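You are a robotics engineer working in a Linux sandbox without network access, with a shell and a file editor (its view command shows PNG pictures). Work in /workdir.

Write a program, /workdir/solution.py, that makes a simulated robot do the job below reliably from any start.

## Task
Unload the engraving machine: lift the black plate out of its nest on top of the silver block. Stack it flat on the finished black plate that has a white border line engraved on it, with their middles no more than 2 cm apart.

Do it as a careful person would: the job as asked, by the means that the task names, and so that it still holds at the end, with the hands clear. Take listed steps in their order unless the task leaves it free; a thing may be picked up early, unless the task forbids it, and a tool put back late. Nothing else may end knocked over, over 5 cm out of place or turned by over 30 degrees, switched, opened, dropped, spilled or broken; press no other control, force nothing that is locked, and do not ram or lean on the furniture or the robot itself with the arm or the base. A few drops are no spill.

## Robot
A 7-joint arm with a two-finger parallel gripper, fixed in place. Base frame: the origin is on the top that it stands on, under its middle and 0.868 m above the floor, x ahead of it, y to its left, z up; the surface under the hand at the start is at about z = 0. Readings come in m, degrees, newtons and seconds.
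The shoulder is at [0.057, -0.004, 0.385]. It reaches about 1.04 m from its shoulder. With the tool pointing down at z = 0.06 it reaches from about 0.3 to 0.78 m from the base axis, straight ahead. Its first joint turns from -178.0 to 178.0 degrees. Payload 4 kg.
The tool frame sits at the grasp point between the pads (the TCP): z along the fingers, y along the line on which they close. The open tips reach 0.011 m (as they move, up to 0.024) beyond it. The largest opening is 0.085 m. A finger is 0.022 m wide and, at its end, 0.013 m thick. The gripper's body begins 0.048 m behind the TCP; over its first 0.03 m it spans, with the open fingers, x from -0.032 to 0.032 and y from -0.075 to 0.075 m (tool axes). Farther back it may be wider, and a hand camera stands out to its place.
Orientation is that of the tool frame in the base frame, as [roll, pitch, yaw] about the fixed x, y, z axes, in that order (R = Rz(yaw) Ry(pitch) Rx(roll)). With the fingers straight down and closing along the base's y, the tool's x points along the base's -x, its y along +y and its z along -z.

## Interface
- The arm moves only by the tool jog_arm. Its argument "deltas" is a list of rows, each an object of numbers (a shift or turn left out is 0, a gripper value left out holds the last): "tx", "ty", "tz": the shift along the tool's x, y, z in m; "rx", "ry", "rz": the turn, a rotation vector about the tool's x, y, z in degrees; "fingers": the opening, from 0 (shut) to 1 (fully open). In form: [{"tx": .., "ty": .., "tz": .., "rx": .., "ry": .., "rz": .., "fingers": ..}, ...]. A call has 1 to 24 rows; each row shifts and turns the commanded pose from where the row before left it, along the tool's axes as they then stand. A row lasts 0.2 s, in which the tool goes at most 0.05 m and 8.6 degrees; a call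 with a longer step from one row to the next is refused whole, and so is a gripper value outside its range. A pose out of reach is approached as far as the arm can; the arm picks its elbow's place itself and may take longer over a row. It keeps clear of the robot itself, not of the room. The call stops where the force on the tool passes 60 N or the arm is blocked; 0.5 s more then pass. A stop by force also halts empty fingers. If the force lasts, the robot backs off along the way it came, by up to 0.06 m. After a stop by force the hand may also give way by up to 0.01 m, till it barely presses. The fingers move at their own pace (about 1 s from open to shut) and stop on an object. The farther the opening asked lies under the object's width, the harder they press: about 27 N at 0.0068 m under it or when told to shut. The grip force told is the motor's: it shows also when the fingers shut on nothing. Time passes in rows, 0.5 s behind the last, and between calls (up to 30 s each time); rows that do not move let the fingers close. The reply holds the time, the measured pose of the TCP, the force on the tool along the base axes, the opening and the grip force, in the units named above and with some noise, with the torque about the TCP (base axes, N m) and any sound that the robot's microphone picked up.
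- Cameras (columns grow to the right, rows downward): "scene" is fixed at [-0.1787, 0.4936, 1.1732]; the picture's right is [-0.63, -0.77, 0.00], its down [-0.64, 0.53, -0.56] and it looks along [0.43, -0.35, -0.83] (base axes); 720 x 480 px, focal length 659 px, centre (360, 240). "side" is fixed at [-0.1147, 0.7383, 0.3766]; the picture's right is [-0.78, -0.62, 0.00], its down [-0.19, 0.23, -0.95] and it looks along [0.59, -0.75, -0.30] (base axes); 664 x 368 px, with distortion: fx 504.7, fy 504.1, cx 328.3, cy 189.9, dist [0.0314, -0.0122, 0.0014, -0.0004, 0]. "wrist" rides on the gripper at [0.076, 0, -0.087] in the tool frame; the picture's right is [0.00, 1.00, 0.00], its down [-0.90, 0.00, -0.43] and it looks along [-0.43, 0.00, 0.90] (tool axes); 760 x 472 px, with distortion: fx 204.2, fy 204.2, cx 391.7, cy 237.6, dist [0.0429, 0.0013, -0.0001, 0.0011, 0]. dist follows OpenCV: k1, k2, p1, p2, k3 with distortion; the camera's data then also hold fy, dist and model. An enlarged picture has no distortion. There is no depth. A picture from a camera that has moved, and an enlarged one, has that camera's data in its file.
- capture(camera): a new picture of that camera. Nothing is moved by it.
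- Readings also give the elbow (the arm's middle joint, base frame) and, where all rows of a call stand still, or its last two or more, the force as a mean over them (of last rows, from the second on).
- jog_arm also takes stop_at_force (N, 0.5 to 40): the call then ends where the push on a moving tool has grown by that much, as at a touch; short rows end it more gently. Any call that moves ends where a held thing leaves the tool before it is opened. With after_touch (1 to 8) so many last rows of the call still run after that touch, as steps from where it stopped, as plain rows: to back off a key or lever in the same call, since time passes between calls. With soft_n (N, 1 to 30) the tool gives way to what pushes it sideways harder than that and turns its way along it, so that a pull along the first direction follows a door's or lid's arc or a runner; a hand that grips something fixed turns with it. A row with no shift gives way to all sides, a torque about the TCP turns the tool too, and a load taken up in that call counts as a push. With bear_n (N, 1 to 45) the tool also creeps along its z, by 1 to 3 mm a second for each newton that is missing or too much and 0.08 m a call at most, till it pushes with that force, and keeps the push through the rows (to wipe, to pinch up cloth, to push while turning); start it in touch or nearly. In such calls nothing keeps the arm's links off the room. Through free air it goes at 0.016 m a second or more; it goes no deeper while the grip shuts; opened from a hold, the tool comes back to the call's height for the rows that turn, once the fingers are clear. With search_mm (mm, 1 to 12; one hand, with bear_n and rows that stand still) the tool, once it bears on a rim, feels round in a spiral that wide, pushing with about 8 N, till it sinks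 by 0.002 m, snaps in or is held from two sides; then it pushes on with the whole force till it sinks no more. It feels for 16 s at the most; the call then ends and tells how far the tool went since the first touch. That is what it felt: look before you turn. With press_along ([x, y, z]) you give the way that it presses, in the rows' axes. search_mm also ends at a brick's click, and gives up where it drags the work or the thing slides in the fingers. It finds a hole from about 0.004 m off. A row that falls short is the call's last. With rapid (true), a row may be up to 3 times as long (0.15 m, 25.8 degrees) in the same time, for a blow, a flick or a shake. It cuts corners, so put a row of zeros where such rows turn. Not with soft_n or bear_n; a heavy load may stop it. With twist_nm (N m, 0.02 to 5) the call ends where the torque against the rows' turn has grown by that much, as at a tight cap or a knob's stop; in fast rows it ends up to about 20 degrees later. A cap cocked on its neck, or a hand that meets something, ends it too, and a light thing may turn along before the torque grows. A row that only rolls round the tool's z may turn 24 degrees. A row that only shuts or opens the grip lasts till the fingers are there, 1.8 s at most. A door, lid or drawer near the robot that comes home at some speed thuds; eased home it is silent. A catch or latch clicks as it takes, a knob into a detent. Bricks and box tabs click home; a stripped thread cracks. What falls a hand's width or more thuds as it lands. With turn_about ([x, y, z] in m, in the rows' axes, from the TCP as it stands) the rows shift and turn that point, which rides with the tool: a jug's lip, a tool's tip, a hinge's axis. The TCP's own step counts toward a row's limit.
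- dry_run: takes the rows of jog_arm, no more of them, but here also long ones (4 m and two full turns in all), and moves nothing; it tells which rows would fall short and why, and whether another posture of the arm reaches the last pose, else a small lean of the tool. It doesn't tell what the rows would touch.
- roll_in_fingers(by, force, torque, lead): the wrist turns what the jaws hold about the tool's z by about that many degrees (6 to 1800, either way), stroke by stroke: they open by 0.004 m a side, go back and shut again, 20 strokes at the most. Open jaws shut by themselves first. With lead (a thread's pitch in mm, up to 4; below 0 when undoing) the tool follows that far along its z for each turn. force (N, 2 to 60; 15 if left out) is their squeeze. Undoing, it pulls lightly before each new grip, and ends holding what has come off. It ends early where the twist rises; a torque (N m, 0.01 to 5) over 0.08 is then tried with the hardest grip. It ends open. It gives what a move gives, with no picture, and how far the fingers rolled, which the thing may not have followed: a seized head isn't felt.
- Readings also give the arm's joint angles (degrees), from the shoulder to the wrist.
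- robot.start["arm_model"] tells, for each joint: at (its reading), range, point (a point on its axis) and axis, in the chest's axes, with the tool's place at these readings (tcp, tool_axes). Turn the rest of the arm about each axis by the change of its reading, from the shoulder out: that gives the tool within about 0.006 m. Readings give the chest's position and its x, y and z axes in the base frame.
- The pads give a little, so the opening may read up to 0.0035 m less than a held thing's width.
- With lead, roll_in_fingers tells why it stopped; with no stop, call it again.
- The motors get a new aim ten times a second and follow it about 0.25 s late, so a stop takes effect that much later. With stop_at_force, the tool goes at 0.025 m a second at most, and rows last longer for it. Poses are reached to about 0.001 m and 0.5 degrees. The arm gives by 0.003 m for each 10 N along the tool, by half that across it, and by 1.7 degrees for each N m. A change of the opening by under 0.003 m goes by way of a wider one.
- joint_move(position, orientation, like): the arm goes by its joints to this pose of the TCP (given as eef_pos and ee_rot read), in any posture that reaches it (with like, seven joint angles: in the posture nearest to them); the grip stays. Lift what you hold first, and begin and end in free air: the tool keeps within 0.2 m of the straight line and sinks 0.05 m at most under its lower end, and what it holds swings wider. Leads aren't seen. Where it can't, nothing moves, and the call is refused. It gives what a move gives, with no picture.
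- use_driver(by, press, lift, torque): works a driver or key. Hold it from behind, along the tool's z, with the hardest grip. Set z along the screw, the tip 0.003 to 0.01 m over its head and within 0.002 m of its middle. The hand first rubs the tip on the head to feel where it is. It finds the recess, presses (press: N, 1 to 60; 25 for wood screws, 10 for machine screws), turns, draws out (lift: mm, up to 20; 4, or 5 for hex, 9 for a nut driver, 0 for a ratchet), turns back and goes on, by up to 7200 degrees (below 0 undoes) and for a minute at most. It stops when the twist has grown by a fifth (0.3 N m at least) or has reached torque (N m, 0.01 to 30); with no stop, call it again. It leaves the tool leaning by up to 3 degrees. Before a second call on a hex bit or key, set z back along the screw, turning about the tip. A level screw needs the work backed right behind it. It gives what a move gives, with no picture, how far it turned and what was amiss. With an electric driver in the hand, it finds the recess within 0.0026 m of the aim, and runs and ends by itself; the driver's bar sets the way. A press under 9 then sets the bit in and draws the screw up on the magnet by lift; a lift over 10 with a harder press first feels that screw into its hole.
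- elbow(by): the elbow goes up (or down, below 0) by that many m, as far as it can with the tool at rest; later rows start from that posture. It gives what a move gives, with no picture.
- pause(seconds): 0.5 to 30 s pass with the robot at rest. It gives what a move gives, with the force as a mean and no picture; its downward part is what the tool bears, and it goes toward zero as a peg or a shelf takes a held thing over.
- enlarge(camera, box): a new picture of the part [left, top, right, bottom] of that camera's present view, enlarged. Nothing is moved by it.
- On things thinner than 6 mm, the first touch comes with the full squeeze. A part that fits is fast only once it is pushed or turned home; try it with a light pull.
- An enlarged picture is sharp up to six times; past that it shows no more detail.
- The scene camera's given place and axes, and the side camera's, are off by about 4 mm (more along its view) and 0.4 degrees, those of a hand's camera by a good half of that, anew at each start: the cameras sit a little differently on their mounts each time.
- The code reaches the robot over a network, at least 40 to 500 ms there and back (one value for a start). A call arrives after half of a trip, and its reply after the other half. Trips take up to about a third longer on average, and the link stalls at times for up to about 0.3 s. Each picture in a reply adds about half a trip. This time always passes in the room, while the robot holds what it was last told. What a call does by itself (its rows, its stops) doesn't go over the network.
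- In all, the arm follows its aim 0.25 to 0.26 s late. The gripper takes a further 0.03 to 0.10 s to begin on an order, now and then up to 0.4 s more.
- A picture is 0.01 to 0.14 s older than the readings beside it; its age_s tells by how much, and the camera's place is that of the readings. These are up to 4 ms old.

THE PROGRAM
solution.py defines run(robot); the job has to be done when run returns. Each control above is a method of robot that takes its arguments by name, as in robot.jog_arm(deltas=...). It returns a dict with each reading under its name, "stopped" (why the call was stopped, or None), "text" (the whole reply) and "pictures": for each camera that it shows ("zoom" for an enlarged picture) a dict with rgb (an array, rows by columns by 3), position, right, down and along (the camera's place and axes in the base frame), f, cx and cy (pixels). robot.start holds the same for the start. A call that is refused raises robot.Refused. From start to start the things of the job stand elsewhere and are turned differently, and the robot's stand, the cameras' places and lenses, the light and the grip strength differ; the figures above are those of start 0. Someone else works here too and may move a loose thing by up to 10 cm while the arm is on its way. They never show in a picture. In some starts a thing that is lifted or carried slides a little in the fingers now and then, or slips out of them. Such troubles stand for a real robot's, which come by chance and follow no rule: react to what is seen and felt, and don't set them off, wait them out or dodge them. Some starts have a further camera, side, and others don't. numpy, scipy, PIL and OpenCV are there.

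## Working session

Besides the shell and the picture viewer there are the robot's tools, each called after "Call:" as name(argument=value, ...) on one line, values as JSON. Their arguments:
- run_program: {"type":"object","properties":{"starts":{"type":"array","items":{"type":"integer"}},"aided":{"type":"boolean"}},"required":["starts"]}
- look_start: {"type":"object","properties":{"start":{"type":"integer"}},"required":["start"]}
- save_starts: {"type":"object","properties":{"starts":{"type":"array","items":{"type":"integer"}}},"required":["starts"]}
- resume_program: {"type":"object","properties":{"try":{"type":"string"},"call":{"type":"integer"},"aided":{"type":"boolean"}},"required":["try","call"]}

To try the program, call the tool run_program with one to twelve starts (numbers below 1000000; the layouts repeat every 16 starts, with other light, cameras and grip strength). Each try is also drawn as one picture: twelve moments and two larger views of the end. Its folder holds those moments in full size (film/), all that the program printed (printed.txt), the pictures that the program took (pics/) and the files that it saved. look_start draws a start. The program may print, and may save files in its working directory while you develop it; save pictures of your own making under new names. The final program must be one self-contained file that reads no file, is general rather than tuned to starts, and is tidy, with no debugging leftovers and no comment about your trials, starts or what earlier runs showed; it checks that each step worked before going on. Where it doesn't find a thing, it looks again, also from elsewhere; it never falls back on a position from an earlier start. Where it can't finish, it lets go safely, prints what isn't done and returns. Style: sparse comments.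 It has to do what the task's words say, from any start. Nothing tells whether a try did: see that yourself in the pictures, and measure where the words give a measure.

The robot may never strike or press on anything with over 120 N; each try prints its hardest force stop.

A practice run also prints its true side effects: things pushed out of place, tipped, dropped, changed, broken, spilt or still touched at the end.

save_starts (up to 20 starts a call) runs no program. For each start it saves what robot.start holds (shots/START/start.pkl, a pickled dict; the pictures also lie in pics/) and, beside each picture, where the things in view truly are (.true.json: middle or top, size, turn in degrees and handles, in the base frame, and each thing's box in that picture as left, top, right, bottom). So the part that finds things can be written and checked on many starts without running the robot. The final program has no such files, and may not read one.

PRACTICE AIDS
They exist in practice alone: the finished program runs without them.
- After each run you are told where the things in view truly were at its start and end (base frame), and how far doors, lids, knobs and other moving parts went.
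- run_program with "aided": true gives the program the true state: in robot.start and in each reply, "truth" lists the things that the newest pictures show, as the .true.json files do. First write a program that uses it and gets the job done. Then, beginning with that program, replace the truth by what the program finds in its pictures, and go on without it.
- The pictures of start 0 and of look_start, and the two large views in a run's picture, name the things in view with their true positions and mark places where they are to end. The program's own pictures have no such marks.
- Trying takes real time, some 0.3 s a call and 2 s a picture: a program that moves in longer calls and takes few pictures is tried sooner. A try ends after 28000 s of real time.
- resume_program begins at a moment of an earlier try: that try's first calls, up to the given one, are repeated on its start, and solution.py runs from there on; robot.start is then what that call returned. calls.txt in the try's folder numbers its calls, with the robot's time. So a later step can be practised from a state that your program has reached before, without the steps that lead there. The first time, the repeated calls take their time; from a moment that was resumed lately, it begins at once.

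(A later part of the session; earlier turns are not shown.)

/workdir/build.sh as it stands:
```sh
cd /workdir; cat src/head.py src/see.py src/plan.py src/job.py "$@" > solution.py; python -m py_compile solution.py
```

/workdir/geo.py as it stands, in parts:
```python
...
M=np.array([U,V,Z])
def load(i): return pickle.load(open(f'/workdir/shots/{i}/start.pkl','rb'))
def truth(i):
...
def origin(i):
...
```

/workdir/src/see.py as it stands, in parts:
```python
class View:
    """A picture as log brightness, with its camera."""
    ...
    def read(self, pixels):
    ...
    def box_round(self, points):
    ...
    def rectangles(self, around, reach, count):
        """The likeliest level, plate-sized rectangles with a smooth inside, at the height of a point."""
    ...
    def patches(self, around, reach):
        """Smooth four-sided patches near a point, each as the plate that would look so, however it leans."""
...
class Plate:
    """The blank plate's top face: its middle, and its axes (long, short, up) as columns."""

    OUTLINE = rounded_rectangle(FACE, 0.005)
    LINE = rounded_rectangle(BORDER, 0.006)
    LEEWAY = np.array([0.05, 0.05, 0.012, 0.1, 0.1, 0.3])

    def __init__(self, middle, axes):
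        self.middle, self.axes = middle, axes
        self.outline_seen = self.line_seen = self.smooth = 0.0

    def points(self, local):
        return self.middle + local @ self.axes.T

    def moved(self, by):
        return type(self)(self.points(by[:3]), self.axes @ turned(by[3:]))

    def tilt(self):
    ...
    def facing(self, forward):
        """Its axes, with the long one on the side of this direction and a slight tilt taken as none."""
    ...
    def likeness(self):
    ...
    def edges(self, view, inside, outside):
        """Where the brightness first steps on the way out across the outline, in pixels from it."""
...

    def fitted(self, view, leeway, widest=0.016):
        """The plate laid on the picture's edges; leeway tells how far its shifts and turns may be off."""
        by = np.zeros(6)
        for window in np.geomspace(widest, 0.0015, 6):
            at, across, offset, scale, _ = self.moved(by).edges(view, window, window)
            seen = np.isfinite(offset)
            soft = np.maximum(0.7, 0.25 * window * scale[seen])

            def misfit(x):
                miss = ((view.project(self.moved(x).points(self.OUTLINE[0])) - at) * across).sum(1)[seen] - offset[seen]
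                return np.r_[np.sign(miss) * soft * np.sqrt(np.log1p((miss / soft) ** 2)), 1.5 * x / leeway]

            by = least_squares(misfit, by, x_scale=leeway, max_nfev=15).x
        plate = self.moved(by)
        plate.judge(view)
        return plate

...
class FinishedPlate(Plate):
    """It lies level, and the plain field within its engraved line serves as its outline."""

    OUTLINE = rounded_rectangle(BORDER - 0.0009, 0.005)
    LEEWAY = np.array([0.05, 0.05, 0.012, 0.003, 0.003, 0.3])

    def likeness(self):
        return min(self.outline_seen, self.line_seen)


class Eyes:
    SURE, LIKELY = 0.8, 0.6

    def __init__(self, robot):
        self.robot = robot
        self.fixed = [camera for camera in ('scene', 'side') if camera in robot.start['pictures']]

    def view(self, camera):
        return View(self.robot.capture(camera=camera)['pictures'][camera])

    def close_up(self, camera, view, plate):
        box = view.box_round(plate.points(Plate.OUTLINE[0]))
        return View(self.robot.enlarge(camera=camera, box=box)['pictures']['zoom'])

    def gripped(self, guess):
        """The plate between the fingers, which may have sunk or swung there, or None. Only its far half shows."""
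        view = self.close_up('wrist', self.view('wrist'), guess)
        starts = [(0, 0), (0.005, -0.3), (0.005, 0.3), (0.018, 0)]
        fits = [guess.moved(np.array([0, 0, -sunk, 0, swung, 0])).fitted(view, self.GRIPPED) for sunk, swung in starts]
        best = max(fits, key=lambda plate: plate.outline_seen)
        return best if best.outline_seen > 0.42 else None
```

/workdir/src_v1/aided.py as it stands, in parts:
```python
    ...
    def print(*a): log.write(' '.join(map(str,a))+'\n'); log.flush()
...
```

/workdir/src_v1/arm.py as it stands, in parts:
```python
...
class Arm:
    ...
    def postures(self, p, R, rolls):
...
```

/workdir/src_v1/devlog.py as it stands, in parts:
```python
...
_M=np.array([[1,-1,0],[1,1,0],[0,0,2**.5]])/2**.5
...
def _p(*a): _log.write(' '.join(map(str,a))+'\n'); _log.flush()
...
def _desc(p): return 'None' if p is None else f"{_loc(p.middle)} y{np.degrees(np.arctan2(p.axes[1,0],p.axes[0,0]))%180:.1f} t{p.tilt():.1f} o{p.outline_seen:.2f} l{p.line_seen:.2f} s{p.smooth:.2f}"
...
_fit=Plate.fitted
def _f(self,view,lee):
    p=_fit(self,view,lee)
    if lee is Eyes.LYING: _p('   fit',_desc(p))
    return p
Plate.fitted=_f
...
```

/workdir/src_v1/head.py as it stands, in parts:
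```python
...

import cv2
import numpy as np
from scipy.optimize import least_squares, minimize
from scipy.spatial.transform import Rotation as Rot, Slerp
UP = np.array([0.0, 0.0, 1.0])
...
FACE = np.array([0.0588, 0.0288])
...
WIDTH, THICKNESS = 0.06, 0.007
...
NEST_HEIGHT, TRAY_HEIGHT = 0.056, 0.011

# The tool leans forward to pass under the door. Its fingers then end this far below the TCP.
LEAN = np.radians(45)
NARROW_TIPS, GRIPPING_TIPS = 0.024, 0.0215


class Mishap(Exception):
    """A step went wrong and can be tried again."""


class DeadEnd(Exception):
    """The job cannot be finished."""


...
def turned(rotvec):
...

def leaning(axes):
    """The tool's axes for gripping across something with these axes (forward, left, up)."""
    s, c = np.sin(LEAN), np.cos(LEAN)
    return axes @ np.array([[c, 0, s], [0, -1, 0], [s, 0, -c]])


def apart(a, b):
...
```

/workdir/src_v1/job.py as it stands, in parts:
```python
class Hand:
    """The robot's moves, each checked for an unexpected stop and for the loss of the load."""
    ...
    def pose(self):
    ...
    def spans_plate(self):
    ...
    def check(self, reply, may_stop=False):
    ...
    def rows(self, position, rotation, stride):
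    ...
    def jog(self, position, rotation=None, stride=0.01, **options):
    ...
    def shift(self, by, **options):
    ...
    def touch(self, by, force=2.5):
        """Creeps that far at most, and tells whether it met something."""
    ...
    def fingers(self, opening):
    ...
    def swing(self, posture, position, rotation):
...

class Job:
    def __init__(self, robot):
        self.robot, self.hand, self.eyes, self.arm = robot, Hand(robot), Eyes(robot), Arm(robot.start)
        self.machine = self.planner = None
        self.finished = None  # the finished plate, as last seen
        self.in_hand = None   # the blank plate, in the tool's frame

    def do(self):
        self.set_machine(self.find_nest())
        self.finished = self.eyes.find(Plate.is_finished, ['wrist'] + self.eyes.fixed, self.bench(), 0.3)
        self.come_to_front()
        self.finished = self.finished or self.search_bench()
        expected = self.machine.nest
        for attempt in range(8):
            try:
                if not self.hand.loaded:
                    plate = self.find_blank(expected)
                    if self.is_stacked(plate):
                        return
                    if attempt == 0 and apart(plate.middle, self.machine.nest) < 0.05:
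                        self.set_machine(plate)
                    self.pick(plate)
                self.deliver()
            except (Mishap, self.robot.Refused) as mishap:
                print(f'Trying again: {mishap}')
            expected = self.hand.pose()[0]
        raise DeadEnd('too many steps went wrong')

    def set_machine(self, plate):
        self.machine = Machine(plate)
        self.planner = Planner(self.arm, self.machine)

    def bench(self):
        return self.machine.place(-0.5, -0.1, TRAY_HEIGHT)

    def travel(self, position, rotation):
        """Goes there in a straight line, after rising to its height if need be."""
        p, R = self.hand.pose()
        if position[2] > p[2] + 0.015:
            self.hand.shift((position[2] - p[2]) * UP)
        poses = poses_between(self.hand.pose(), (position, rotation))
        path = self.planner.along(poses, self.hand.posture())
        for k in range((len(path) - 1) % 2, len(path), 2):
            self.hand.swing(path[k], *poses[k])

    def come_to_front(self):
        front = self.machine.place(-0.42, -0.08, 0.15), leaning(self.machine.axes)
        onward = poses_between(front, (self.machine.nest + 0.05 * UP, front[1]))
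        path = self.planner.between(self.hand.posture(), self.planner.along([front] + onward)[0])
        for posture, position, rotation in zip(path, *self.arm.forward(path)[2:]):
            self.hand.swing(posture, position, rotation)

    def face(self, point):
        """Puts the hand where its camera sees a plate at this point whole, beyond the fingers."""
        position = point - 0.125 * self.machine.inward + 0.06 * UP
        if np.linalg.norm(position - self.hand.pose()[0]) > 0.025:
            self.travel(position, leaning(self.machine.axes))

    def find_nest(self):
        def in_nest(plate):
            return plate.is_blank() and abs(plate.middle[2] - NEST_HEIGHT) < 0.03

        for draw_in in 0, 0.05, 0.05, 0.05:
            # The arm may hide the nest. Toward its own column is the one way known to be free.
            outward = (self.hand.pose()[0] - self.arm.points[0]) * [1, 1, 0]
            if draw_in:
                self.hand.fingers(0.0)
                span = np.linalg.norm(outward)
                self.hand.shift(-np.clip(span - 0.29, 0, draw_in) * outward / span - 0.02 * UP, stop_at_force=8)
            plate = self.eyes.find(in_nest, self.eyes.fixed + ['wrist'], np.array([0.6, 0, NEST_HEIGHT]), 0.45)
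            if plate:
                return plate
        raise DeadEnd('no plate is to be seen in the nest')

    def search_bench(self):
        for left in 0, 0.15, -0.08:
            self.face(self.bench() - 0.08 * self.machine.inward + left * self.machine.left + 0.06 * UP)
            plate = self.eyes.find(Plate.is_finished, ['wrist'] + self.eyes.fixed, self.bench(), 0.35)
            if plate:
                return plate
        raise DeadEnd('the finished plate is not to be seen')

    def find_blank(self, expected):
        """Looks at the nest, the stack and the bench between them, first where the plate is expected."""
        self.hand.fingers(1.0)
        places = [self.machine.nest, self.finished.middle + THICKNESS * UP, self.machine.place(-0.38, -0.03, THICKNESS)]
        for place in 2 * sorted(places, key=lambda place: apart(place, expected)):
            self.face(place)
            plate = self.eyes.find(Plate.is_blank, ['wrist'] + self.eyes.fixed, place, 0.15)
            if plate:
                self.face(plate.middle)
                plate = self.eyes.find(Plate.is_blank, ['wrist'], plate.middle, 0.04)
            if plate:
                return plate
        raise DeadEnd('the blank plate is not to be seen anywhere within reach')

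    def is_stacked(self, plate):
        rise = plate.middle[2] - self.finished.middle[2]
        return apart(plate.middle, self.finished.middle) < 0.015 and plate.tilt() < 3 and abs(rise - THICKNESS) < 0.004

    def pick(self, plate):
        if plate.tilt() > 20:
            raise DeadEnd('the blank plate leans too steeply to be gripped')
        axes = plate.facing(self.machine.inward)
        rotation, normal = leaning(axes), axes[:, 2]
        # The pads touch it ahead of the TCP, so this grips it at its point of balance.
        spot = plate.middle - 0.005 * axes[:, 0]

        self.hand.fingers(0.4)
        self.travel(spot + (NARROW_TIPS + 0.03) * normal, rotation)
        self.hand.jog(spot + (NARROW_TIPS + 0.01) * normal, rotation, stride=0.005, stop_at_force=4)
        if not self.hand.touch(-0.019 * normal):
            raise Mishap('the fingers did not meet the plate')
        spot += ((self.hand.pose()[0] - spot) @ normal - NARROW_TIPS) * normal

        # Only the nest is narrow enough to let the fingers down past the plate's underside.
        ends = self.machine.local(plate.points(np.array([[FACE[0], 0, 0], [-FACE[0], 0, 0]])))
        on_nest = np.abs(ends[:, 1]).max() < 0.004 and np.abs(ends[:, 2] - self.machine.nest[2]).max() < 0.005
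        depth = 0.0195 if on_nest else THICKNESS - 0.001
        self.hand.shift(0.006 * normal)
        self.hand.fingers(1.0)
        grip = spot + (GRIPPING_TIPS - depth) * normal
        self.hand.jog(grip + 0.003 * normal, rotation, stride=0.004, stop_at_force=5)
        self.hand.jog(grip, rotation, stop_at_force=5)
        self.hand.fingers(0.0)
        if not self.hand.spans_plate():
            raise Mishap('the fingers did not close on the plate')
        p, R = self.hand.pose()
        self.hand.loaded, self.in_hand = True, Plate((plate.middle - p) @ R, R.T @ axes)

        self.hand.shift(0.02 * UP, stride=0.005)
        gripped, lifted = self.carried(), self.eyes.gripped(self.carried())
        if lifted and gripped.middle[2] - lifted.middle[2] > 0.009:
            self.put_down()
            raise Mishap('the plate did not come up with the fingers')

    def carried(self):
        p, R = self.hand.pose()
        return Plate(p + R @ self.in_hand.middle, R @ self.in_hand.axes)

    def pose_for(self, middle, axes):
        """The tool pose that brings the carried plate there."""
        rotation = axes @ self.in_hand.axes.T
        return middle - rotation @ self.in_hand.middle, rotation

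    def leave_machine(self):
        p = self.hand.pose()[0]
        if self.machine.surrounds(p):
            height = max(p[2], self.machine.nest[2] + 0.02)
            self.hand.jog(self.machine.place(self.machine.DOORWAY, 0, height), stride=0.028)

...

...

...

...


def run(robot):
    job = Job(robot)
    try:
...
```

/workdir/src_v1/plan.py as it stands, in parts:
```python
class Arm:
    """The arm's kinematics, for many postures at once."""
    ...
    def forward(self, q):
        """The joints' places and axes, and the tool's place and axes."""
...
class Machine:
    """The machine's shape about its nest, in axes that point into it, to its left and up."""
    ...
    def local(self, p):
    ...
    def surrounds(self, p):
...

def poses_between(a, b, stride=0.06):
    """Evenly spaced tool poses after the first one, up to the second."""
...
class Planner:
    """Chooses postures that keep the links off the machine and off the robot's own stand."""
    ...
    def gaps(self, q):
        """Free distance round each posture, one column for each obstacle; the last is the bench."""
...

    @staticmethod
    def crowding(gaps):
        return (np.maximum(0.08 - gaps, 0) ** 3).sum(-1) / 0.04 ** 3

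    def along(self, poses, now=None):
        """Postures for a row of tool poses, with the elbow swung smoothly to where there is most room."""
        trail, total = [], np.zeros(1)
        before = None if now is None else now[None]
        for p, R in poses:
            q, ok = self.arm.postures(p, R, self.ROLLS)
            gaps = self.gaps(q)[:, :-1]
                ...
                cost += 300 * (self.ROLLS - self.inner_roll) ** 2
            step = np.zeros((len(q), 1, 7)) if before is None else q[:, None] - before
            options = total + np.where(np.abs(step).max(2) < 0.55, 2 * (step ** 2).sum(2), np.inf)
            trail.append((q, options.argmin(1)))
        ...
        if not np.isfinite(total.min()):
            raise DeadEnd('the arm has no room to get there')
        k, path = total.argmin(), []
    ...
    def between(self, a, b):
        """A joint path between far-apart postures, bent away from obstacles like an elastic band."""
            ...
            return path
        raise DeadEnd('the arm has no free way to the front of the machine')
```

```bash
cd /workdir; python - <<'E'
s=open('src/head.py').read()
s=s.replace('''import cv2
import numpy as np
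''','''from contextlib import suppress

import cv2
import numpy as np
''')
s=s.replace('''# The tool leans forward to pass under the door. Its fingers then end this far below the TCP.
LEAN = np.radians(45)
NARROW_TIPS, GRIPPING_TIPS = 0.024, 0.0215
''','''# The tool leans forward to pass under the door.
LEAN = np.radians(45)

# The fingers' opening, and how far their tips then reach beyond the TCP.
FEELING, GRIPPING = 0.4, 0.56
TIPS = {FEELING: 0.023, GRIPPING: 0.0194}
''')
s=s.replace('''class DeadEnd(Exception):''','''class NoRoom(Mishap):
    """The arm cannot get to a pose without touching something."""


class DeadEnd(Exception):''')
s=s.replace('''def leaning(axes):
    """The tool's axes for gripping across something with these axes (forward, left, up)."""
    s, c = np.sin(LEAN), np.cos(LEAN)
    return axes @ np.array([[c, 0, s], [0, -1, 0], [s, 0, -c]])
''','''def leaning(axes, lean=LEAN):
    """The tool's axes for gripping across something with these axes (forward, left, up)."""
    s, c = np.sin(lean), np.cos(lean)
    return axes @ np.array([[c, 0, s], [0, -1, 0], [s, 0, -c]])


def lowest_tip(rotation, normal, opening):
    """How far the fingers' corners reach past the TCP toward a face with this normal."""
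    return np.abs(normal @ rotation) @ [0.011, 0, TIPS[opening]]
''')
open('src/head.py','w').write(s)

s=open('src/plan.py').read()
s=s.replace("raise DeadEnd('the arm has no room to get there')","raise NoRoom('the arm has no room to get there')").replace("raise DeadEnd('the arm has no free way","raise NoRoom('the arm has no free way")
open('src/plan.py','w').write(s)

s=open('src/see.py').read()
s=s.replace("BORDER - 0.0009","BORDER - 0.0007")
s=s.replace('''        self.outline_seen = self.line_seen = self.smooth = 0.0

''','''        self.outline_seen = self.line_seen = self.smooth = 0.0

    @classmethod
    def guesses(cls, view, around, reach):
        return [cls(*pose) for pose in view.rectangles(around, reach, 4)]

''')
s=s.replace('''    def fitted(self, view, leeway, widest=0.016):
        """The plate laid on the picture's edges; leeway tells how far its shifts and turns may be off."""
        by = np.zeros(6)
        for window in np.geomspace(widest, 0.0015, 6):''','''    def fitted(self, view):
        """The plate laid on the picture's edges."""
        by = np.zeros(6)
        for window in np.geomspace(self.WIDEST, 0.0015, 6):''')
s=s.replace("1.5 * x / leeway]","1.5 * x / self.LEEWAY]").replace("x_scale=leeway","x_scale=self.LEEWAY")
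s=s.replace('''    LEEWAY = np.array([0.05, 0.05, 0.012, 0.1, 0.1, 0.3])
''','''
    # How far a guess's shifts and turns may be off, and how far from its outline an edge is sought.
    LEEWAY = np.array([0.05, 0.05, 0.012, 0.15, 0.15, 0.3])
    WIDEST = 0.016
''')
s=s[:s.index("class Eyes:")]+'''class FallenPlate(Plate):
    """It may lean any way."""

    LEEWAY = np.array([0.03, 0.03, 0.03, 0.5, 0.5, 0.3])
    WIDEST = 0.006

    @classmethod
    def guesses(cls, view, around, reach):
        plates = [cls(middle, axes).fitted(view) for middle, axes in view.patches(around, reach) if axes[2, 2] > 0.15]
        return sorted(plates, key=cls.likeness, reverse=True)[:2]


class GrippedPlate(Plate):
    """It can only slide and swing between the pads."""

    LEEWAY = np.array([0.02, 0.004, 0.02, 0.02, 0.4, 0.03])
    WIDEST = 0.006


def best(plates):
    return max(filter(None, plates), key=lambda plate: plate.likeness(), default=None)


def sure(plate):
    return plate is not None and plate.likeness() > 0.85


class Eyes:
    def __init__(self, robot):
        self.robot = robot
        self.fixed = [camera for camera in ('scene', 'side') if camera in robot.start['pictures']]

    def view(self, camera):
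        return View(self.robot.capture(camera=camera)['pictures'][camera])

    def close_up(self, camera, view, plate):
        box = view.box_round(plate.points(Plate.OUTLINE[0]))
        return View(self.robot.enlarge(camera=camera, box=box)['pictures']['zoom'])

    def confirm(self, camera, view, guess):
        """The guess as measured in an enlarged picture, or None if no such plate is there."""
        plate = guess.fitted(self.close_up(camera, view, guess))
        if plate.likeness() < 0.62 or abs(plate.middle[2] - guess.middle[2]) > 0.025:
            return None
        if camera in self.fixed:
            # From afar, the expected height tells the range better than the plate's size does.
            ray = plate.middle - view.position
            plate.middle = view.position + ray * (guess.middle[2] - view.position[2]) / ray[2]
        return plate

    def find(self, kind, cameras, around, reach, steepest=90):
        """The plate of this kind that these cameras show best near a point, or None."""
        found = None
        for camera in cameras:
            view = self.view(camera)
            for guess in kind.guesses(view, around, reach):
                plate = self.confirm(camera, view, guess)
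                if plate and plate.tilt() < steepest:
                    found = best([found, plate])
                if sure(found):
                    return found
        return found

    def gripped(self, expected):
        """The plate between the fingers, which may have sunk or swung there, or None. Only its far half shows."""
        guess = GrippedPlate(expected.middle, expected.axes)
        view = self.close_up('wrist', self.view('wrist'), guess)
        starts = [(0, 0), (0.005, -0.3), (0.005, 0.3), (0.018, 0)]
        fits = [guess.moved(np.array([0, 0, -sunk, 0, swung, 0])).fitted(view) for sunk, swung in starts]
        plate = max(fits, key=lambda fit: fit.outline_seen)
        return plate if plate.outline_seen > 0.38 else None
'''
open('src/see.py','w').write(s)

s=open('src/job.py').read()
s=s[:s.index("class Job:")]+'''class Job:
    def __init__(self, robot):
        self.robot, self.hand, self.eyes, self.arm = robot, Hand(robot), Eyes(robot), Arm(robot.start)
        self.machine = self.planner = None
        self.finished = None  # the finished plate, as last seen
        self.in_hand = None   # the blank plate, in the tool's frame
        self.deep_grip = False

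    def do(self):
        self.set_machine(self.find_nest())
        self.finished = self.eyes.find(FinishedPlate, ['wrist'] + self.eyes.fixed, self.bench(), 0.3)
        self.come_to_front()
        self.finished = self.finished or self.search_bench()
        expected = self.machine.nest
        for attempt in range(10):
            try:
                if not self.hand.loaded:
                    plate = self.find_blank(expected)
                    if self.is_stacked(plate):
                        return
                    if attempt == 0 and apart(plate.middle, self.machine.nest) < 0.06:
                        self.set_machine(plate)
                    self.pick(plate)
                self.deliver()
            except (Mishap, self.robot.Refused) as mishap:
                print(f'Trying again: {mishap}')
            expected = self.hand.pose()[0]
        raise DeadEnd('too many steps went wrong')

    def set_machine(self, plate):
        self.machine = Machine(plate)
        self.planner = Planner(self.arm, self.machine)

    def bench(self):
        return self.machine.place(-0.5, -0.1, TRAY_HEIGHT)

    def travel(self, position, rotation):
        """Goes there in a straight line, after rising to its height if need be."""
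        p, R = self.hand.pose()
        if position[2] > p[2] + 0.015:
            self.hand.shift((position[2] - p[2]) * UP)
        poses = poses_between(self.hand.pose(), (position, rotation))
        path = self.planner.along(poses, self.hand.posture())
        for k in range((len(path) - 1) % 2, len(path), 2):
            self.hand.swing(path[k], *poses[k])

    def come_to_front(self):
        front = self.machine.place(-0.42, -0.08, 0.15), leaning(self.machine.axes)
        onward = poses_between(front, (self.machine.nest + 0.05 * UP, front[1]))
        path = self.planner.between(self.hand.posture(), self.planner.along([front] + onward)[0])
        for posture, position, rotation in zip(path, *self.arm.forward(path)[2:]):
            self.hand.swing(posture, position, rotation)

    def face(self, point, back=0.125):
        """Puts the hand where its camera sees a plate at this point whole, beyond the fingers."""
        position = point - back * self.machine.inward
        position[2] = max(point[2] + 0.06, 0.08)
        if np.linalg.norm(position - self.hand.pose()[0]) > 0.025:
            with suppress(NoRoom):
                self.travel(position, leaning(self.machine.axes))

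    def find_nest(self):
        plate = None
        for draw_in in 0, 0.05, 0.05, 0.05:
            if draw_in:
                # The arm may hide the nest. Toward its own column is the one way known to be free.
                outward = (self.hand.pose()[0] - self.arm.points[0]) * [1, 1, 0]
                span = np.linalg.norm(outward)
                self.hand.fingers(0.0)
                self.hand.shift(-np.clip(span - 0.29, 0, draw_in) * outward / span - 0.02 * UP, stop_at_force=8)
            seen = self.eyes.find(Plate, self.eyes.fixed + ['wrist'], np.array([0.6, 0, NEST_HEIGHT]), 0.45, steepest=4)
            plate = best([plate, seen])
            if sure(plate):
                break
        if not plate:
            raise DeadEnd('no plate is to be seen in the nest')
        return plate

    def search_bench(self):
        for left in 0, 0.15, -0.08:
            self.face(self.bench() + left * self.machine.left + 0.06 * UP, back=0.2)
            plate = self.eyes.find(FinishedPlate, ['wrist'] + self.eyes.fixed, self.bench(), 0.35)
            if plate:
                return plate
        raise DeadEnd('the finished plate is not to be seen')

    def find_blank(self, expected):
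        """Looks at the nest, the stack and the bench between them, first where the plate is expected."""
        self.hand.fingers(1.0)
        places = [self.machine.nest, self.finished.middle + THICKNESS * UP, self.machine.place(-0.38, -0.03, THICKNESS)]
        places.sort(key=lambda place: apart(place, expected) - 0.15 * self.machine.surrounds(place))
        for back, cameras in (0.125, ['wrist']), (0.19, ['wrist'] + self.eyes.fixed):
            for place in places:
                self.face(place, back)
                plate = self.eyes.find(Plate, cameras, place, 0.15)
                if not sure(plate) and self.machine.surrounds(place):
                    plate = best([plate, self.eyes.find(FallenPlate, ['wrist'], self.machine.place(-0.04, 0, 0), 0.15)])
                if plate:
                    self.face(plate.middle)
                    plate = self.eyes.confirm('wrist', self.eyes.view('wrist'), plate)
                if plate:
                    return plate
        raise DeadEnd('the blank plate is not to be seen anywhere within reach')

    def is_stacked(self, plate):
        if self.machine.surrounds(plate.middle):
            return False
        self.finished = self.eyes.find(FinishedPlate, ['wrist'], self.finished.middle, 0.14) or self.finished
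        rise = plate.middle[2] - self.finished.middle[2]
        return apart(plate.middle, self.finished.middle) < 0.015 and plate.tilt() < 3 and abs(rise - THICKNESS) < 0.004

    def pick(self, plate):
        axes = plate.facing(self.machine.inward)
        slope, normal = np.arcsin(axes[2, 0]), axes[:, 2]
        rotation = leaning(axes, np.clip(LEAN + slope, LEAN, 1.5 * LEAN) - slope)
        if slope > 0.35:
            # It leans on the block, and has room behind its upper end only.
            spot, depth = plate.middle + 0.038 * axes[:, 0], 0.013
            self.travel(spot + 0.05 * normal, rotation)
        else:
            # The pads touch it ahead of the TCP, so this grips it at its point of balance.
            spot, depth = self.feel_face(plate.middle - 0.005 * axes[:, 0], normal, rotation), THICKNESS - 0.001
            ends = self.machine.local(plate.points(np.array([[FACE[0], 0, 0], [-FACE[0], 0, 0]])))
            if np.abs(ends[:, 1]).max() < 0.009 and plate.middle[2] > self.machine.nest[2] - 0.006:
                # Only the nest is narrow enough to let the fingers down past the plate's underside.
                spot, depth = spot - self.machine.local(spot)[1] * self.machine.left, 0.0195
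                rotation = leaning(self.machine.axes)
        self.deep_grip = depth > THICKNESS
        grip = spot + (lowest_tip(rotation, normal, GRIPPING) - depth) * normal
        self.hand.jog(grip + 0.003 * normal, rotation, stride=0.004, stop_at_force=5)
        self.hand.jog(grip, rotation, stop_at_force=5)
        self.hand.fingers(GRIPPING)
        if not self.hand.spans_plate():
            raise Mishap('the fingers did not close on the plate')
        self.hand.loaded = True
        self.note_in_hand(plate.middle, axes)
        self.lift()

    def feel_face(self, spot, normal, rotation):
        """The spot as moved on to the plate's face, which the half-shut fingers find better than the camera."""
        tips = lowest_tip(rotation, normal, FEELING)
        self.hand.fingers(FEELING)
        self.travel(spot + (tips + 0.03) * normal, rotation)
        self.hand.jog(spot + (tips + 0.01) * normal, rotation, stride=0.005, stop_at_force=4)
        if not self.hand.touch(-0.019 * normal):
            raise Mishap('the fingers did not meet the plate')
        spot = spot + ((self.hand.pose()[0] - spot) @ normal - tips) * normal
        self.hand.shift(0.006 * normal)
        self.hand.fingers(1.0)
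        return spot

    def lift(self):
        self.hand.check(self.robot.jog_arm(deltas=self.hand.rows(self.hand.pose()[0] + 0.02 * UP, None, 0.005), stop_at_force=15), may_stop=True)
        caught = self.hand.now['stopped']
        expected, seen = self.carried(), self.eyes.gripped(self.carried())
        if caught or seen and expected.middle[2] - seen.middle[2] > 0.012:
            self.put_down()
            raise Mishap('the plate did not come up with the fingers')

    def note_in_hand(self, middle, axes):
        """The pads have centred the plate and turned its long sides parallel to them."""
        p, R = self.hand.pose()
        long = axes[:, 0] @ R * [1, 0, 1]
        long /= np.linalg.norm(long)
        self.in_hand = Plate((middle - p) @ R * [1, 0, 1], np.c_[long, [0, -1, 0], np.cross(long, [0, -1, 0])])

    def carried(self):
        p, R = self.hand.pose()
        return Plate(p + R @ self.in_hand.middle, R @ self.in_hand.axes)

    def pose_for(self, middle, axes):
        """The tool pose that brings the carried plate there, with the fingertips no lower than its underside would be."""
        rotation = axes @ self.in_hand.axes.T
        position = middle - rotation @ self.in_hand.middle
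        position[2] = max(position[2], middle[2] - THICKNESS + lowest_tip(rotation, UP, GRIPPING))
        return position, rotation

    def deliver(self):
        if self.machine.surrounds(self.hand.pose()[0]) and not self.deep_grip:
            # A shallow grip is too weak for crossing the machine's open well; the nest allows a deep one.
            self.place(self.machine.nest, self.machine.axes)
        else:
            self.leave_machine()
            self.look_at_finished()
            self.place(self.finished.middle + THICKNESS * UP, self.finished.facing(self.machine.inward))

    def leave_machine(self):
        if self.machine.surrounds(self.hand.pose()[0]):
            too_low = 0.035 - self.carried().points(Plate.OUTLINE[0])[:, 2].min()
            if too_low > 0:
                self.hand.shift(too_low * UP)
            self.hand.jog(self.machine.place(self.machine.DOORWAY, 0, self.hand.pose()[0][2]), stride=0.028)

    def look_at_finished(self):
        """Measures the finished plate anew, from beside it, where the carried plate does not hide it."""
        for back, left in (0.045, 0.115), (0.045, 0.115), (0.06, 0), (0.14, 0.12), (0.045, 0.115):
            with suppress(NoRoom):
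                self.travel(*self.pose_for(self.finished.middle + self.machine.axes @ [-back, left, 0.04], self.machine.axes))
            seen = self.eyes.find(FinishedPlate, ['wrist'], self.finished.middle, 0.14)
            self.finished = seen or self.eyes.find(FinishedPlate, self.eyes.fixed, self.bench(), 0.3) or self.finished
            if seen and seen.likeness() > 0.7:
                return
        raise DeadEnd('the finished plate is no longer to be seen')

    def place(self, middle, axes):
        self.travel(*self.pose_for(middle + 0.028 * UP, axes))
        seen = self.eyes.gripped(self.carried())
        if seen:
            p, R = self.hand.pose()
            self.in_hand = Plate((seen.middle - p) @ R, R.T @ seen.axes)
        position, rotation = self.pose_for(middle, axes)
        self.hand.jog(position + 0.012 * UP, rotation, stride=0.005, stop_at_force=5)
        self.hand.jog(position + 0.01 * UP, rotation)
        self.put_down()

    def put_down(self):
        """Lowers the hand till it or the plate touches, and only then opens it."""
        while not self.hand.touch(-0.019 * UP):
            if self.hand.pose()[0][2] < 0.01:
                raise Mishap('there is nothing under the plate')
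        self.hand.shift(0.001 * UP)
        self.hand.fingers(1.0)
        self.hand.shift(0.04 * UP)

    def let_go(self):
        """Leaves a carried plate in the nest or on the bench."""
        if self.hand.loaded:
            if apart(self.carried().middle, self.machine.nest) > 0.02:
                self.leave_machine()
            self.put_down()


'''+s[s.index("def run(robot):"):]
open('src/job.py','w').write(s)

s=open('src/devlog.py').read()
s=s.replace('''def _f(self,view,lee):
    p=_fit(self,view,lee)
    if lee is Eyes.LYING: _p('   fit',_desc(p))
    return p''','''def _f(self,view):
    import sys
    p=_fit(self,view)
    if sys._getframe(1).f_code.co_name=='confirm': _p('   fit',type(p).__name__[:3],_desc(p))
    return p''')
open('src/devlog.py','w').write(s)
E
sh build.sh src/devlog.py
cat > tplan3.py <<'E'
from dev import *
for i in range(16):
    s=load(i); arm=Arm(s); m=Machine(Plate(origin(i)+[0,0,.056],M.T)); pl=Planner(arm,m); e=np.array(truth(i)['engraved plate']['centre'])+[0,0,.0105]
    out=[]
    for th in 73,50,30:
        axes=m.axes@turned([0,-np.radians(th),0]); slope=np.radians(th); n=axes[:,2]
        mid=m.place(-0.082,-0.005,{73:.015,50:.03,30:.04}[th]); R=leaning(axes,np.clip(LEAN+slope,LEAN,1.5*LEAN)-slope)
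        spot=mid+.038*axes[:,0]; grip=spot+(lowest_tip(R,n,GRIPPING)-.013)*n
        ih=Plate((mid-grip)@R,R.T@axes)
        def pf(middle):
            rot=m.axes@ih.axes.T; pos=middle-rot@ih.middle; pos[2]=max(pos[2],middle[2]-THICKNESS+lowest_tip(rot,UP,GRIPPING)); return pos,rot
        up=grip+max(.02,.035-Plate(mid,axes).points(Plate.OUTLINE[0])[:,2].min())*UP
        way=[(m.place(-.205,0,.08),leaning(m.axes)),(spot+.05*n,R),(grip,R),(up,R),(m.place(-.35,0,up[2]),R),pf(e+m.axes@[-.045,.115,.033]),pf(e+.028*UP),pf(e),(e+m.axes@[-.125,0,.062],leaning(m.axes))]
        q=pl.along([way[0]])[0]; t=''
        for k,(a,b) in enumerate(zip(way,way[1:])):
            try:
                path=pl.along(poses_between(a,b),q); q=path[-1]; t+=f" {np.degrees(q[2]):.0f}/{pl.gaps(np.array(path))[:,:-1].min()*1000:.0f}" if k in(1,3,4,6) else ''
            except NoRoom: t+=f' NO{k}'; break
        out.append(t)
    print(i,' |'.join(out))
E
python tplan3.py
```

```text
0  80/111 60/59 5/66 15/98 | 80/114 60/59 25/63 25/86 | 80/115 65/55 25/59 20/66
1  75/106 55/50 0/61 30/110 NO7 | 70/111 60/45 15/57 10/102 | 80/110 60/45 15/52 15/66
2  80/111 60/59 5/66 10/89 | 80/114 60/59 30/63 30/79 | 80/115 65/55 25/59 20/67
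3  75/106 55/50 -20/65 NO6 | 70/111 60/45 15/53 15/68 | 80/110 60/45 5/57 10/56
4  75/106 55/51 -5/61 0/67 | 70/111 60/45 15/58 15/98 | 80/110 60/45 20/53 15/68
5  75/106 55/50 -15/59 NO6 | 70/111 60/45 15/54 15/71 | 80/110 60/45 10/58 10/58
6  80/111 60/59 0/65 30/90 NO7 | 80/114 60/59 20/62 20/100 | 80/115 65/56 25/58 15/77
7  80/117 80/63 30/60 25/105 | 80/118 80/64 25/59 25/71 | 80/119 80/65 20/61 10/69
8  80/118 80/77 45/70 45/88 | 80/119 80/78 45/68 35/68 | 80/120 80/81 40/62 20/67
9  80/117 80/63 40/63 35/106 | 80/118 80/64 40/60 40/68 | 80/119 80/65 35/60 25/64
10  75/106 55/50 -20/65 NO6 | 70/111 60/45 15/53 15/61 | 80/110 60/45 5/57 10/51
11  75/106 55/50 -5/61 0/67 | 70/111 60/45 15/58 15/98 | 80/110 60/45 20/53 15/68
12  80/100 50/46 -15/59 NO6 | 80/103 50/45 5/54 NO6 | 80/106 50/45 10/56 15/54
13  75/106 55/50 -5/61 0/66 | 70/111 60/45 15/57 15/97 | 80/110 60/45 20/53 15/67
14  80/99 50/45 -15/59 NO6 | 80/103 50/45 5/54 NO6 | 80/106 50/45 10/56 15/54
15  75/106 55/50 -5/61 0/65 | 70/111 60/45 15/57 15/97 | 80/110 60/45 20/53 15/67
```

```bash
cd /workdir; cat > tmap.py <<'E'
from dev import *
for i in 1,3,14:
    s=load(i); arm=Arm(s); m=Machine(Plate(origin(i)+[0,0,.056],M.T)); pl=Planner(arm,m); e=np.array(truth(i)['engraved plate']['centre'])+[0,0,.0105]
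    print(i,e, np.degrees(arm.low).round(),'rolls',np.degrees(pl.ROLLS[:18]).round().astype(int))
    for lean,back,yaw in (-5,-.038,0),(10,-.038,0),(20,0.04,0),(45,0,0),(45,.125,0),(-5,-.038,25):
        R=leaning(turned(np.radians(yaw)*UP)@m.axes,np.radians(lean)); q,ok=arm.postures(e-back*m.inward+.03*UP,R,pl.ROLLS[:18]); g=pl.gaps(q)[:,:-1]
        print(f'  {lean:3d} {yaw:2d}',' '.join(f"{np.degrees(a[6]):4.0f}{'' if o else '!'}/{b.min()*1000:.0f}" for a,o,b in list(zip(q,ok,g))[::2]), g[-1].argmin())
E
python tmap.py
```

```text
1 [0.296  0.268  0.0185] [-175. -126. -175.    2. -175. -117. -175.] rolls [-20 -15 -10  -5   0   5  10  15  20  25  30  35  40  45  50  55  60  65]
   -5  0 -130/4  -98/44  -55/70  -31/87  -19/102  -13/110   -9/100   -7/88   -6/76 10
   10  0 -165/74 -158/114 -143/120 -111/111  -68/101  -43/87  -31/72  -25/57  -22/43 10
   20  0 -173!/92 -166/92 -156/92 -141/76 -121/59  -99/40  -80/20  -66/1  -57/-16 10
   45  0  180!/95 -175!/89 -169/72 -161/55 -151/36 -137/15 -122/-6 -106/-26  -91/-43 10
   45  0 -174!/73 -168/58 -162/42 -154/23 -146/3 -136/-16 -126/-35 -116/-52 -107/-67 10
   -5 25  -98/8  -72/47  -41/73  -17/90   -4/104    4/109    9/99   13/88   15/75 10
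3 [0.242  0.252  0.0185] [-175. -126. -175.    2. -175. -117. -175.] rolls [-20 -15 -10  -5   0   5  10  15  20  25  30  35  40  45  50  55  60  65]
   -5  0 -175!/24 -175!/65    2/85    2/85    2/85    2/85    2/85    1/77    1/64 10
   10  0  174!/74  177!/74 -177!/74 -144/74  -39/74  -24/73  -20/56  -19/39  -18/22 10
   20  0  177!/44 -176!/44 -165/44 -149/44 -126/37 -101/17  -81/-4  -68/-25  -59/-44 10
   45  0  173!/42  179!/42 -174!/42 -165/34 -153/11 -139/-11 -123/-34 -107/-54  -93/-72 10
   45  0 -179!/58 -172!/42 -165/23 -157/2 -148/-19 -139/-40 -129/-59 -119/-77 -109/-72 10
   -5 25 -130/27  -98/67  -16/98    8/104   15/104   18/103   20/90   21/76   21/63 10
14 [0.255  0.227  0.0185] [-175. -126. -175.    2. -175. -117. -175.] rolls [-20 -15 -10  -5   0   5  10  15  20  25  30  35  40  45  50  55  60  65]
   -5  0 -174!/-2  177!/38   15/68   11/85    9/98    9/98    8/98    7/89    7/77 10
   10  0  172/79  171/87  169/87  159/87   -1/87   -6/83   -7/68   -8/53   -9/37 10
   20  0  173!/35  179!/35 -172/35 -155/35 -127/35  -93/25  -71/4  -58/-16  -51/-35 10
   45  0  170/40  176!/40 -178!/40 -169/40 -156/17 -140/-6 -121/-28 -103/-50  -87/-68 10
   45  0  179!/62 -175!/46 -167/26 -159/5 -149/-17 -139/-38 -128/-59 -117/-78 -106/-70 10
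   -5 25 -129/2 -100/42   -6/71   16/89   22/103   25/110   26/100   27/88   27/75 10
```

```bash
cd /workdir; python - <<'E'
s=open('src/plan.py').read()
s=s.replace('''        before = None if now is None else now[None]
''','''        before = None if now is None else now[None]
''')
s=s.replace('''            step = np.zeros((len(q), 1, 7)) if before is None else q[:, None] - before
''','''            step = np.zeros((len(q), 1, 7)) if before is None else self.steps(before, q)
''')
s=s.replace('''    def along(self, poses, now=None):''','''    @staticmethod
    def steps(before, after):
        """The joints' changes between all pairs; with a nearly straight wrist, those of its two rolls cancel."""
        step = after[:, None] - before
        bend = np.minimum(np.maximum(after[:, None, 5], np.abs(before[:, 5])) + 0.05, np.pi / 2)
        step[..., 6] += step[..., 4] * np.cos(bend)
        step[..., 4] *= np.sin(bend)
        return step

    def along(self, poses, now=None):''')
s=s.replace("def poses_between(a, b, stride=0.06):","def poses_between(a, b, stride=0.07):")
open('src/plan.py','w').write(s)
s=open('src/job.py').read()
s=s.replace('''        path = self.planner.along(poses, self.hand.posture())
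        for k in range((len(path) - 1) % 2, len(path), 2):
            self.hand.swing(path[k], *poses[k])
''','''        for posture, pose in zip(self.planner.along(poses, self.hand.posture()), poses):
            self.hand.swing(posture, *pose)
''')
open('src/job.py','w').write(s)
s=open('tplan3.py').read()
s=s.replace("path=pl.along(poses_between(a,b),q); q=path[-1];","path=pl.along(poses_between(a,b),q); Q=np.array([q]+path); T=arm.forward(Q)[2]; dev=max(dev,np.linalg.norm(arm.forward((Q[1:]+Q[:-1])/2)[2]-(T[1:]+T[:-1])/2,axis=1).max()); q=path[-1];").replace("t=''","t=''; dev=0").replace("out.append(t)","out.append(t+f' d{dev*1000:.0f}')")
open('tplan3.py','w').write(s)
E
python tplan3.py | awk 'NR==2||NR==4||NR==6||NR==7||NR==9||NR==13||/NO/'
```

```text
1  80/104 50/56 10/67 30/110 d29 | 80/107 45/63 15/71 -10/121 d28 | 80/110 50/56 15/66 10/74 d27
3  80/104 50/56 25/65 35/85 d29 | 80/107 45/63 15/67 10/68 d28 | 80/110 50/56 10/62 10/56 d27
5  80/104 50/56 25/65 35/88 d29 | 80/108 45/63 15/68 15/71 d28 | 80/110 50/57 10/62 10/58 d27
6  80/111 60/59 20/65 30/90 d26 | 80/114 60/59 25/62 50/54 d23 | 80/115 60/60 25/60 10/85 d22
8  80/118 80/77 45/70 45/88 d14 | 80/119 80/78 45/68 30/75 d14 | 80/120 80/81 40/62 20/67 d14
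12  80/100 45/53 30/66 35/98 d25 | 80/103 40/60 5/70 NO6 d13 | 80/106 40/60 10/64 15/54 d12
14  80/99 40/60 30/66 35/98 d25 | 80/103 40/60 5/69 NO6 d13 | 80/106 40/60 10/64 15/54 d12
```

```bash
cd /workdir; sed -e 's/for i in range(16)/for i in (1,14)/' -e 's/q=path\[-1\];/q=path[-1]; D=arm.forward((Q[1:]+Q[:-1])\/2)[2]-(T[1:]+T[:-1])\/2; j=np.linalg.norm(D,axis=1).argmax(); print("   ",th,k,(M@D[j]*1000).round(),np.degrees(Q[j,[2,4,5,6]]).round(),np.degrees(Q[j+1,[2,4,5,6]]).round()) if np.linalg.norm(D[j])>.012 else 0;/' tplan3.py > /tmp/t.py; PYTHONPATH=. python /tmp/t.py | cut -c1-110
```

```text
Traceback (most recent call last):
  File "/tmp/t.py", line 1, in <module>
    from dev import *
  File "/workdir/dev.py", line 2, in <module>
    from geo import *
  File "/workdir/geo.py", line 1, in <module>
    import pickle, json, numpy as np, cv2, sys
ModuleNotFoundError: No module named 'cv2'
```

```bash
cd /workdir; cp /tmp/t.py ttmp.py; python ttmp.py | cut -c1-110
```

```text
    73 0 [  0. -23. -19.] [  25.   50.   30. -128.] [ 55.   4.  19. -99.]
    73 7 [ -2. -24.  -3.] [ 25. -62.  17. -37.] [  10.   21.   17. -131.]
    50 0 [  0. -21. -18.] [  25.   50.   30. -128.] [ 55.   6.  19. -99.]
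    30 0 [  1. -21. -18.] [  25.   50.   30. -128.] [ 55.   7.  19. -98.]
1  80/104 50/56 10/67 30/110 d29 | 80/107 45/63 15/71 -10/121 d28 | 80/110 50/56 15/66 10/74 d27
    73 3 [  3. -13.  -0.] [ 80. -58.  23. -50.] [  65.   -4.   20. -100.]
    73 7 [ -5. -24.  -1.] [  20. -100.   11.    1.] [  15.   16.    8. -129.]
    50 3 [  2. -13.  -2.] [ 75. -43.  21. -65.] [  60.    9.   22. -114.]
    30 3 [  1. -11.  -5.] [ 65. -13.  22. -97.] [  50.   25.   31. -132.]
14  80/99 40/60 30/66 35/98 d25 | 80/103 40/60 5/69 NO6 d13 | 80/106 40/60 10/64 15/54 d12
```

```bash
cd /workdir; python - <<'E'
s=open('src/plan.py').read()
a=s.index("    @staticmethod\n    def steps("); b=s.index("    def along(")
s=s[:a]+'''    def effort(self, before, after):
        """The cost of a joint move for all pairs of postures, by its length and by how far the tool strays halfway."""
        step = after[:, None] - before
        halfway = self.arm.forward((before + step / 2).reshape(-1, 7))[2].reshape(len(after), -1, 3)
        stray = np.linalg.norm(halfway - (self.arm.forward(before)[2] + self.arm.forward(after)[2][:, None]) / 2, axis=2)
        allowed = (stray < 0.03) & (np.abs(step[..., 2]) < 0.55) & (np.abs(step).max(2) < 2.5)
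        return np.where(allowed, 2 * (step ** 2).sum(2) + (stray / 0.015) ** 2, np.inf)

'''+s[b:]
s=s.replace('''            step = np.zeros((len(q), 1, 7)) if before is None else self.steps(before, q)
            options = total + np.where(np.abs(step).max(2) < 0.55, 2 * (step ** 2).sum(2), np.inf)
''','''            options = total + (np.zeros((len(q), 1)) if before is None else self.effort(before, q))
''')
open('src/plan.py','w').write(s)
E
python tplan3.py | awk 'NR==2||NR==4||NR==6||NR==7||NR==9||NR==13||/NO/'; cat tplan2.py; sh build.sh src/devlog.py
```

```text
1  80/104 65/40 5/48 0/66 d29 | 80/107 60/45 25/51 25/81 d28 | 80/110 60/45 20/52 15/66 d27
3  80/104 65/40 20/46 35/85 d29 | 80/107 60/45 15/53 20/68 d28 | 80/110 60/45 10/48 10/56 d27
5  80/104 65/40 20/46 35/88 d29 | 80/108 60/45 15/54 20/71 d28 | 80/110 60/45 10/48 10/58 d27
6  80/111 65/55 10/60 30/90 d23 | 80/114 60/59 25/62 25/93 d23 | 80/115 65/56 30/54 20/68 d22
8  80/118 80/77 45/70 45/88 d14 | 80/119 80/78 45/68 35/68 d14 | 80/120 80/81 40/62 20/67 d14
12  80/100 55/39 -15/51 10/84 d16 | 80/103 50/45 5/54 25/74 d25 | 80/106 55/38 10/48 15/54 d6
from dev import *
class FakeHand:
    def __init__(s,job,true): s.job=job; s.q=job.arm.at; s.true=true; s.min={}; s.tag=''; s.loaded=False
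    def pose(s): _,_,p,R=s.job.arm.forward(s.q[None]); return p[0],R[0]
    def posture(s): return s.q
    def swing(s,q,p,R):
        g=s.true.gaps(np.linspace(s.q,q,8))[:,:-1]; k=np.unravel_index(g.argmin(),g.shape)
        s.min[s.tag]=min(s.min.get(s.tag,(9,0)),(g.min(),k[1])); s.q=q
    def jog(s,p,R=None,**k):
        for pp,RR in poses_between(s.pose(),(p,s.pose()[1] if R is None else R)):
            q,ok=s.job.arm.postures(pp,RR,s.q[2:3]); s.swing(q[0],pp,RR)
    def shift(s,by,**k): s.jog(s.pose()[0]+by)
class R0: pass
for i in map(int,sys.argv[1:]):
    rng=np.random.default_rng(i); r=R0(); r.start=load(i); t=truth(i); job=Job(r)
    c=np.array(t['black plate']['centre']); c[2]=.056; f=np.array(t['engraved plate']['centre']); f[2]=.011
    P=Plate(c,M.T); true=Planner(job.arm,Machine(P)); h=job.hand=FakeHand(job,true); t0=time.time(); err=''
    try:
        job.set_machine(Plate(c+np.r_[rng.normal(0,.008,2),0],M.T@turned(rng.normal(0,.008)*UP)))
        h.tag='front'; job.come_to_front(); t1=time.time()-t0
        h.tag='in'; job.face(job.machine.nest); job.set_machine(P); R=leaning(M.T)
        job.travel(c+.054*UP,R); h.jog(c); h.shift(.022*UP); roll=np.degrees(h.q[2])
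        h.tag='out'; job.leave_machine()
        h.tag='hover'; job.travel(f+M.T@[-.045,.115,.055],R)
        h.tag='place'; job.travel(f+.05*UP,R); h.jog(f+.02*UP); h.shift(.04*UP)
        h.tag='view'; job.face(f+.007*UP)
        h.tag='more'; job.face(job.machine.place(-.38,-.03,.007)); job.face(c); job.face(f)
    except DeadEnd as e: err=f'DEAD {h.tag} {e}'
    print(i,(M@(job.arm.tcp-c))[:2].round(2),f'start{true.gaps(job.arm.at[None]).min()*1000:.0f}',f'roll{roll:.0f}' if not err else err,' '.join(f'{k} {v[0]*1000:.0f}@{v[1]}' for k,v in h.min.items()),f'{time.time()-t0:.0f}s',flush=True)
```

```bash
cd /workdir; cat > src/devresume.py <<'E'


def _nest(self):
    v=(_M@self.hand.pose()[0])[1]*1000
    n,f=min([([570.9,495.7,55.4],[20.8,341.3,9.6]),([571.2,545.3,53.9],[20.9,398.5,9.2]),([569.8,593,55.4],[30.9,447.8,11])],key=lambda a:abs(a[0][1]-v))
    _S['f']=FinishedPlate(_M.T@f/1000,_M.T); _S['o']=_M.T@n/1000*[1,1,0]
    return Plate(_M.T@n/1000,_M.T)
Job.find_nest=_nest
def _front(self):
    self.finished=_S['f']; self.set_machine=lambda p:None; self.eyes.fixed=['scene','side']
Job.come_to_front=_front
_find=Eyes.find
def _fi(self,*a,**k):
    if not _S.get('skip'): _S['skip']=1; return None
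    return _find(self,*a,**k)
Eyes.find=_fi
E
sh build.sh src/devlog.py src/devresume.py; grep -n "pause" runs/014_start14/calls.txt runs/014_start0/calls.txt | head
```

```text
runs/014_start14/calls.txt:32:32 57.8 s pause
runs/014_start0/calls.txt:36:36 66.0 s pause
runs/014_start0/calls.txt:59:59 96.5 s pause
```

Call:
resume_program(try="014_start14", call=32, aided=true)

```text
start 14: the program ran to its end; ended at 129 s after 97 calls; force stops 0; side effects: plate tipped; picture: runs/015_start14/film.png
truly, at the start (base frame, m): black plate middle [0.755, -0.053, 0.053], turned -135.0 degrees; engraved plate middle [0.255, 0.227, 0.008], turned -135.0 degrees; outfeed tray middle [0.255, 0.227, 0.007], turned -135.0 degrees; pendant handwheel middle [0.566, 0.543, 0.197], turned to -0.0 degrees (shut 0.0, open 360.0); handwheel pendant middle [0.56, 0.546, 0.154], turned -139.0 degrees; axis knob middle [0.548, 0.575, 0.162], turned to -0.0 degrees (shut 0.0, open -135.0); step knob middle [0.526, 0.594, 0.133], turned to -0.0 degrees (shut 0.0, open -90.0); sliding guard middle [0.6, 0.239, 0.679], slid to 0.45 (shut 0.0, open 0.45); pendant cord middle [0.744, 0.548, 0.197]
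truly, at the end (base frame, m): black plate middle [0.552, 0.151, 0.01], turned -129.0 degrees; engraved plate middle [0.255, 0.227, 0.008], turned -135.0 degrees; outfeed tray middle [0.255, 0.227, 0.007], turned -135.0 degrees; handwheel pendant middle [0.56, 0.546, 0.154], turned -139.0 degrees; pendant handwheel middle [0.566, 0.543, 0.197], turned to -0.0 degrees (shut 0.0, open 360.0); axis knob middle [0.548, 0.575, 0.162], turned to -0.0 degrees (shut 0.0, open -135.0); step knob middle [0.526, 0.594, 0.133], turned to -0.0 degrees (shut 0.0, open -90.0); pendant cord middle [0.744, 0.548, 0.197]; machine table middle [0.787, -0.088, -0.067], slid to -0.0 (shut 0.0, open 0.228)
truly, parts that move: pendant handwheel turns from 0 (shut) to 360 (open) degrees: -0 at the start, -0 to -0 on the way, -0 at the end; axis knob turns from 0 (shut) to -135 (open) degrees: -0 at the start, -0 to -0 on the way, -0 at the end; step knob turns from 0 (shut) to -90 (open) degrees: -0 at the start, -0 to -0 on the way, -0 at the end; sliding guard slides from 0 (shut) to 450 (open) mm: 450 at the start, 450 to 450 on the way, 450 at the end; machine table slides from 0 (shut) to 228 (open) mm: 0 at the start, 0 to 0 on the way, -0 at the end; spindle head slides from 0 (shut) to 60 (open) mm: -0 at the start, -0 to -0 on the way, -0 at the end
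Trying again: the arm has no room to get there
Trying again: the arm has no room to get there
Trying again: the arm has no room to get there
Trying again: the arm has no room to get there
Trying again: the arm has no room to get there
Trying again: the arm has no room to get there
Trying again: the arm has no room to get there
Trying again: the arm has no room to get there
Trying again: the arm has no room to get there
Trying again: the arm has no room to get there
Not done: the plate is not stacked on the finished plate, because too many steps went wrong.
```

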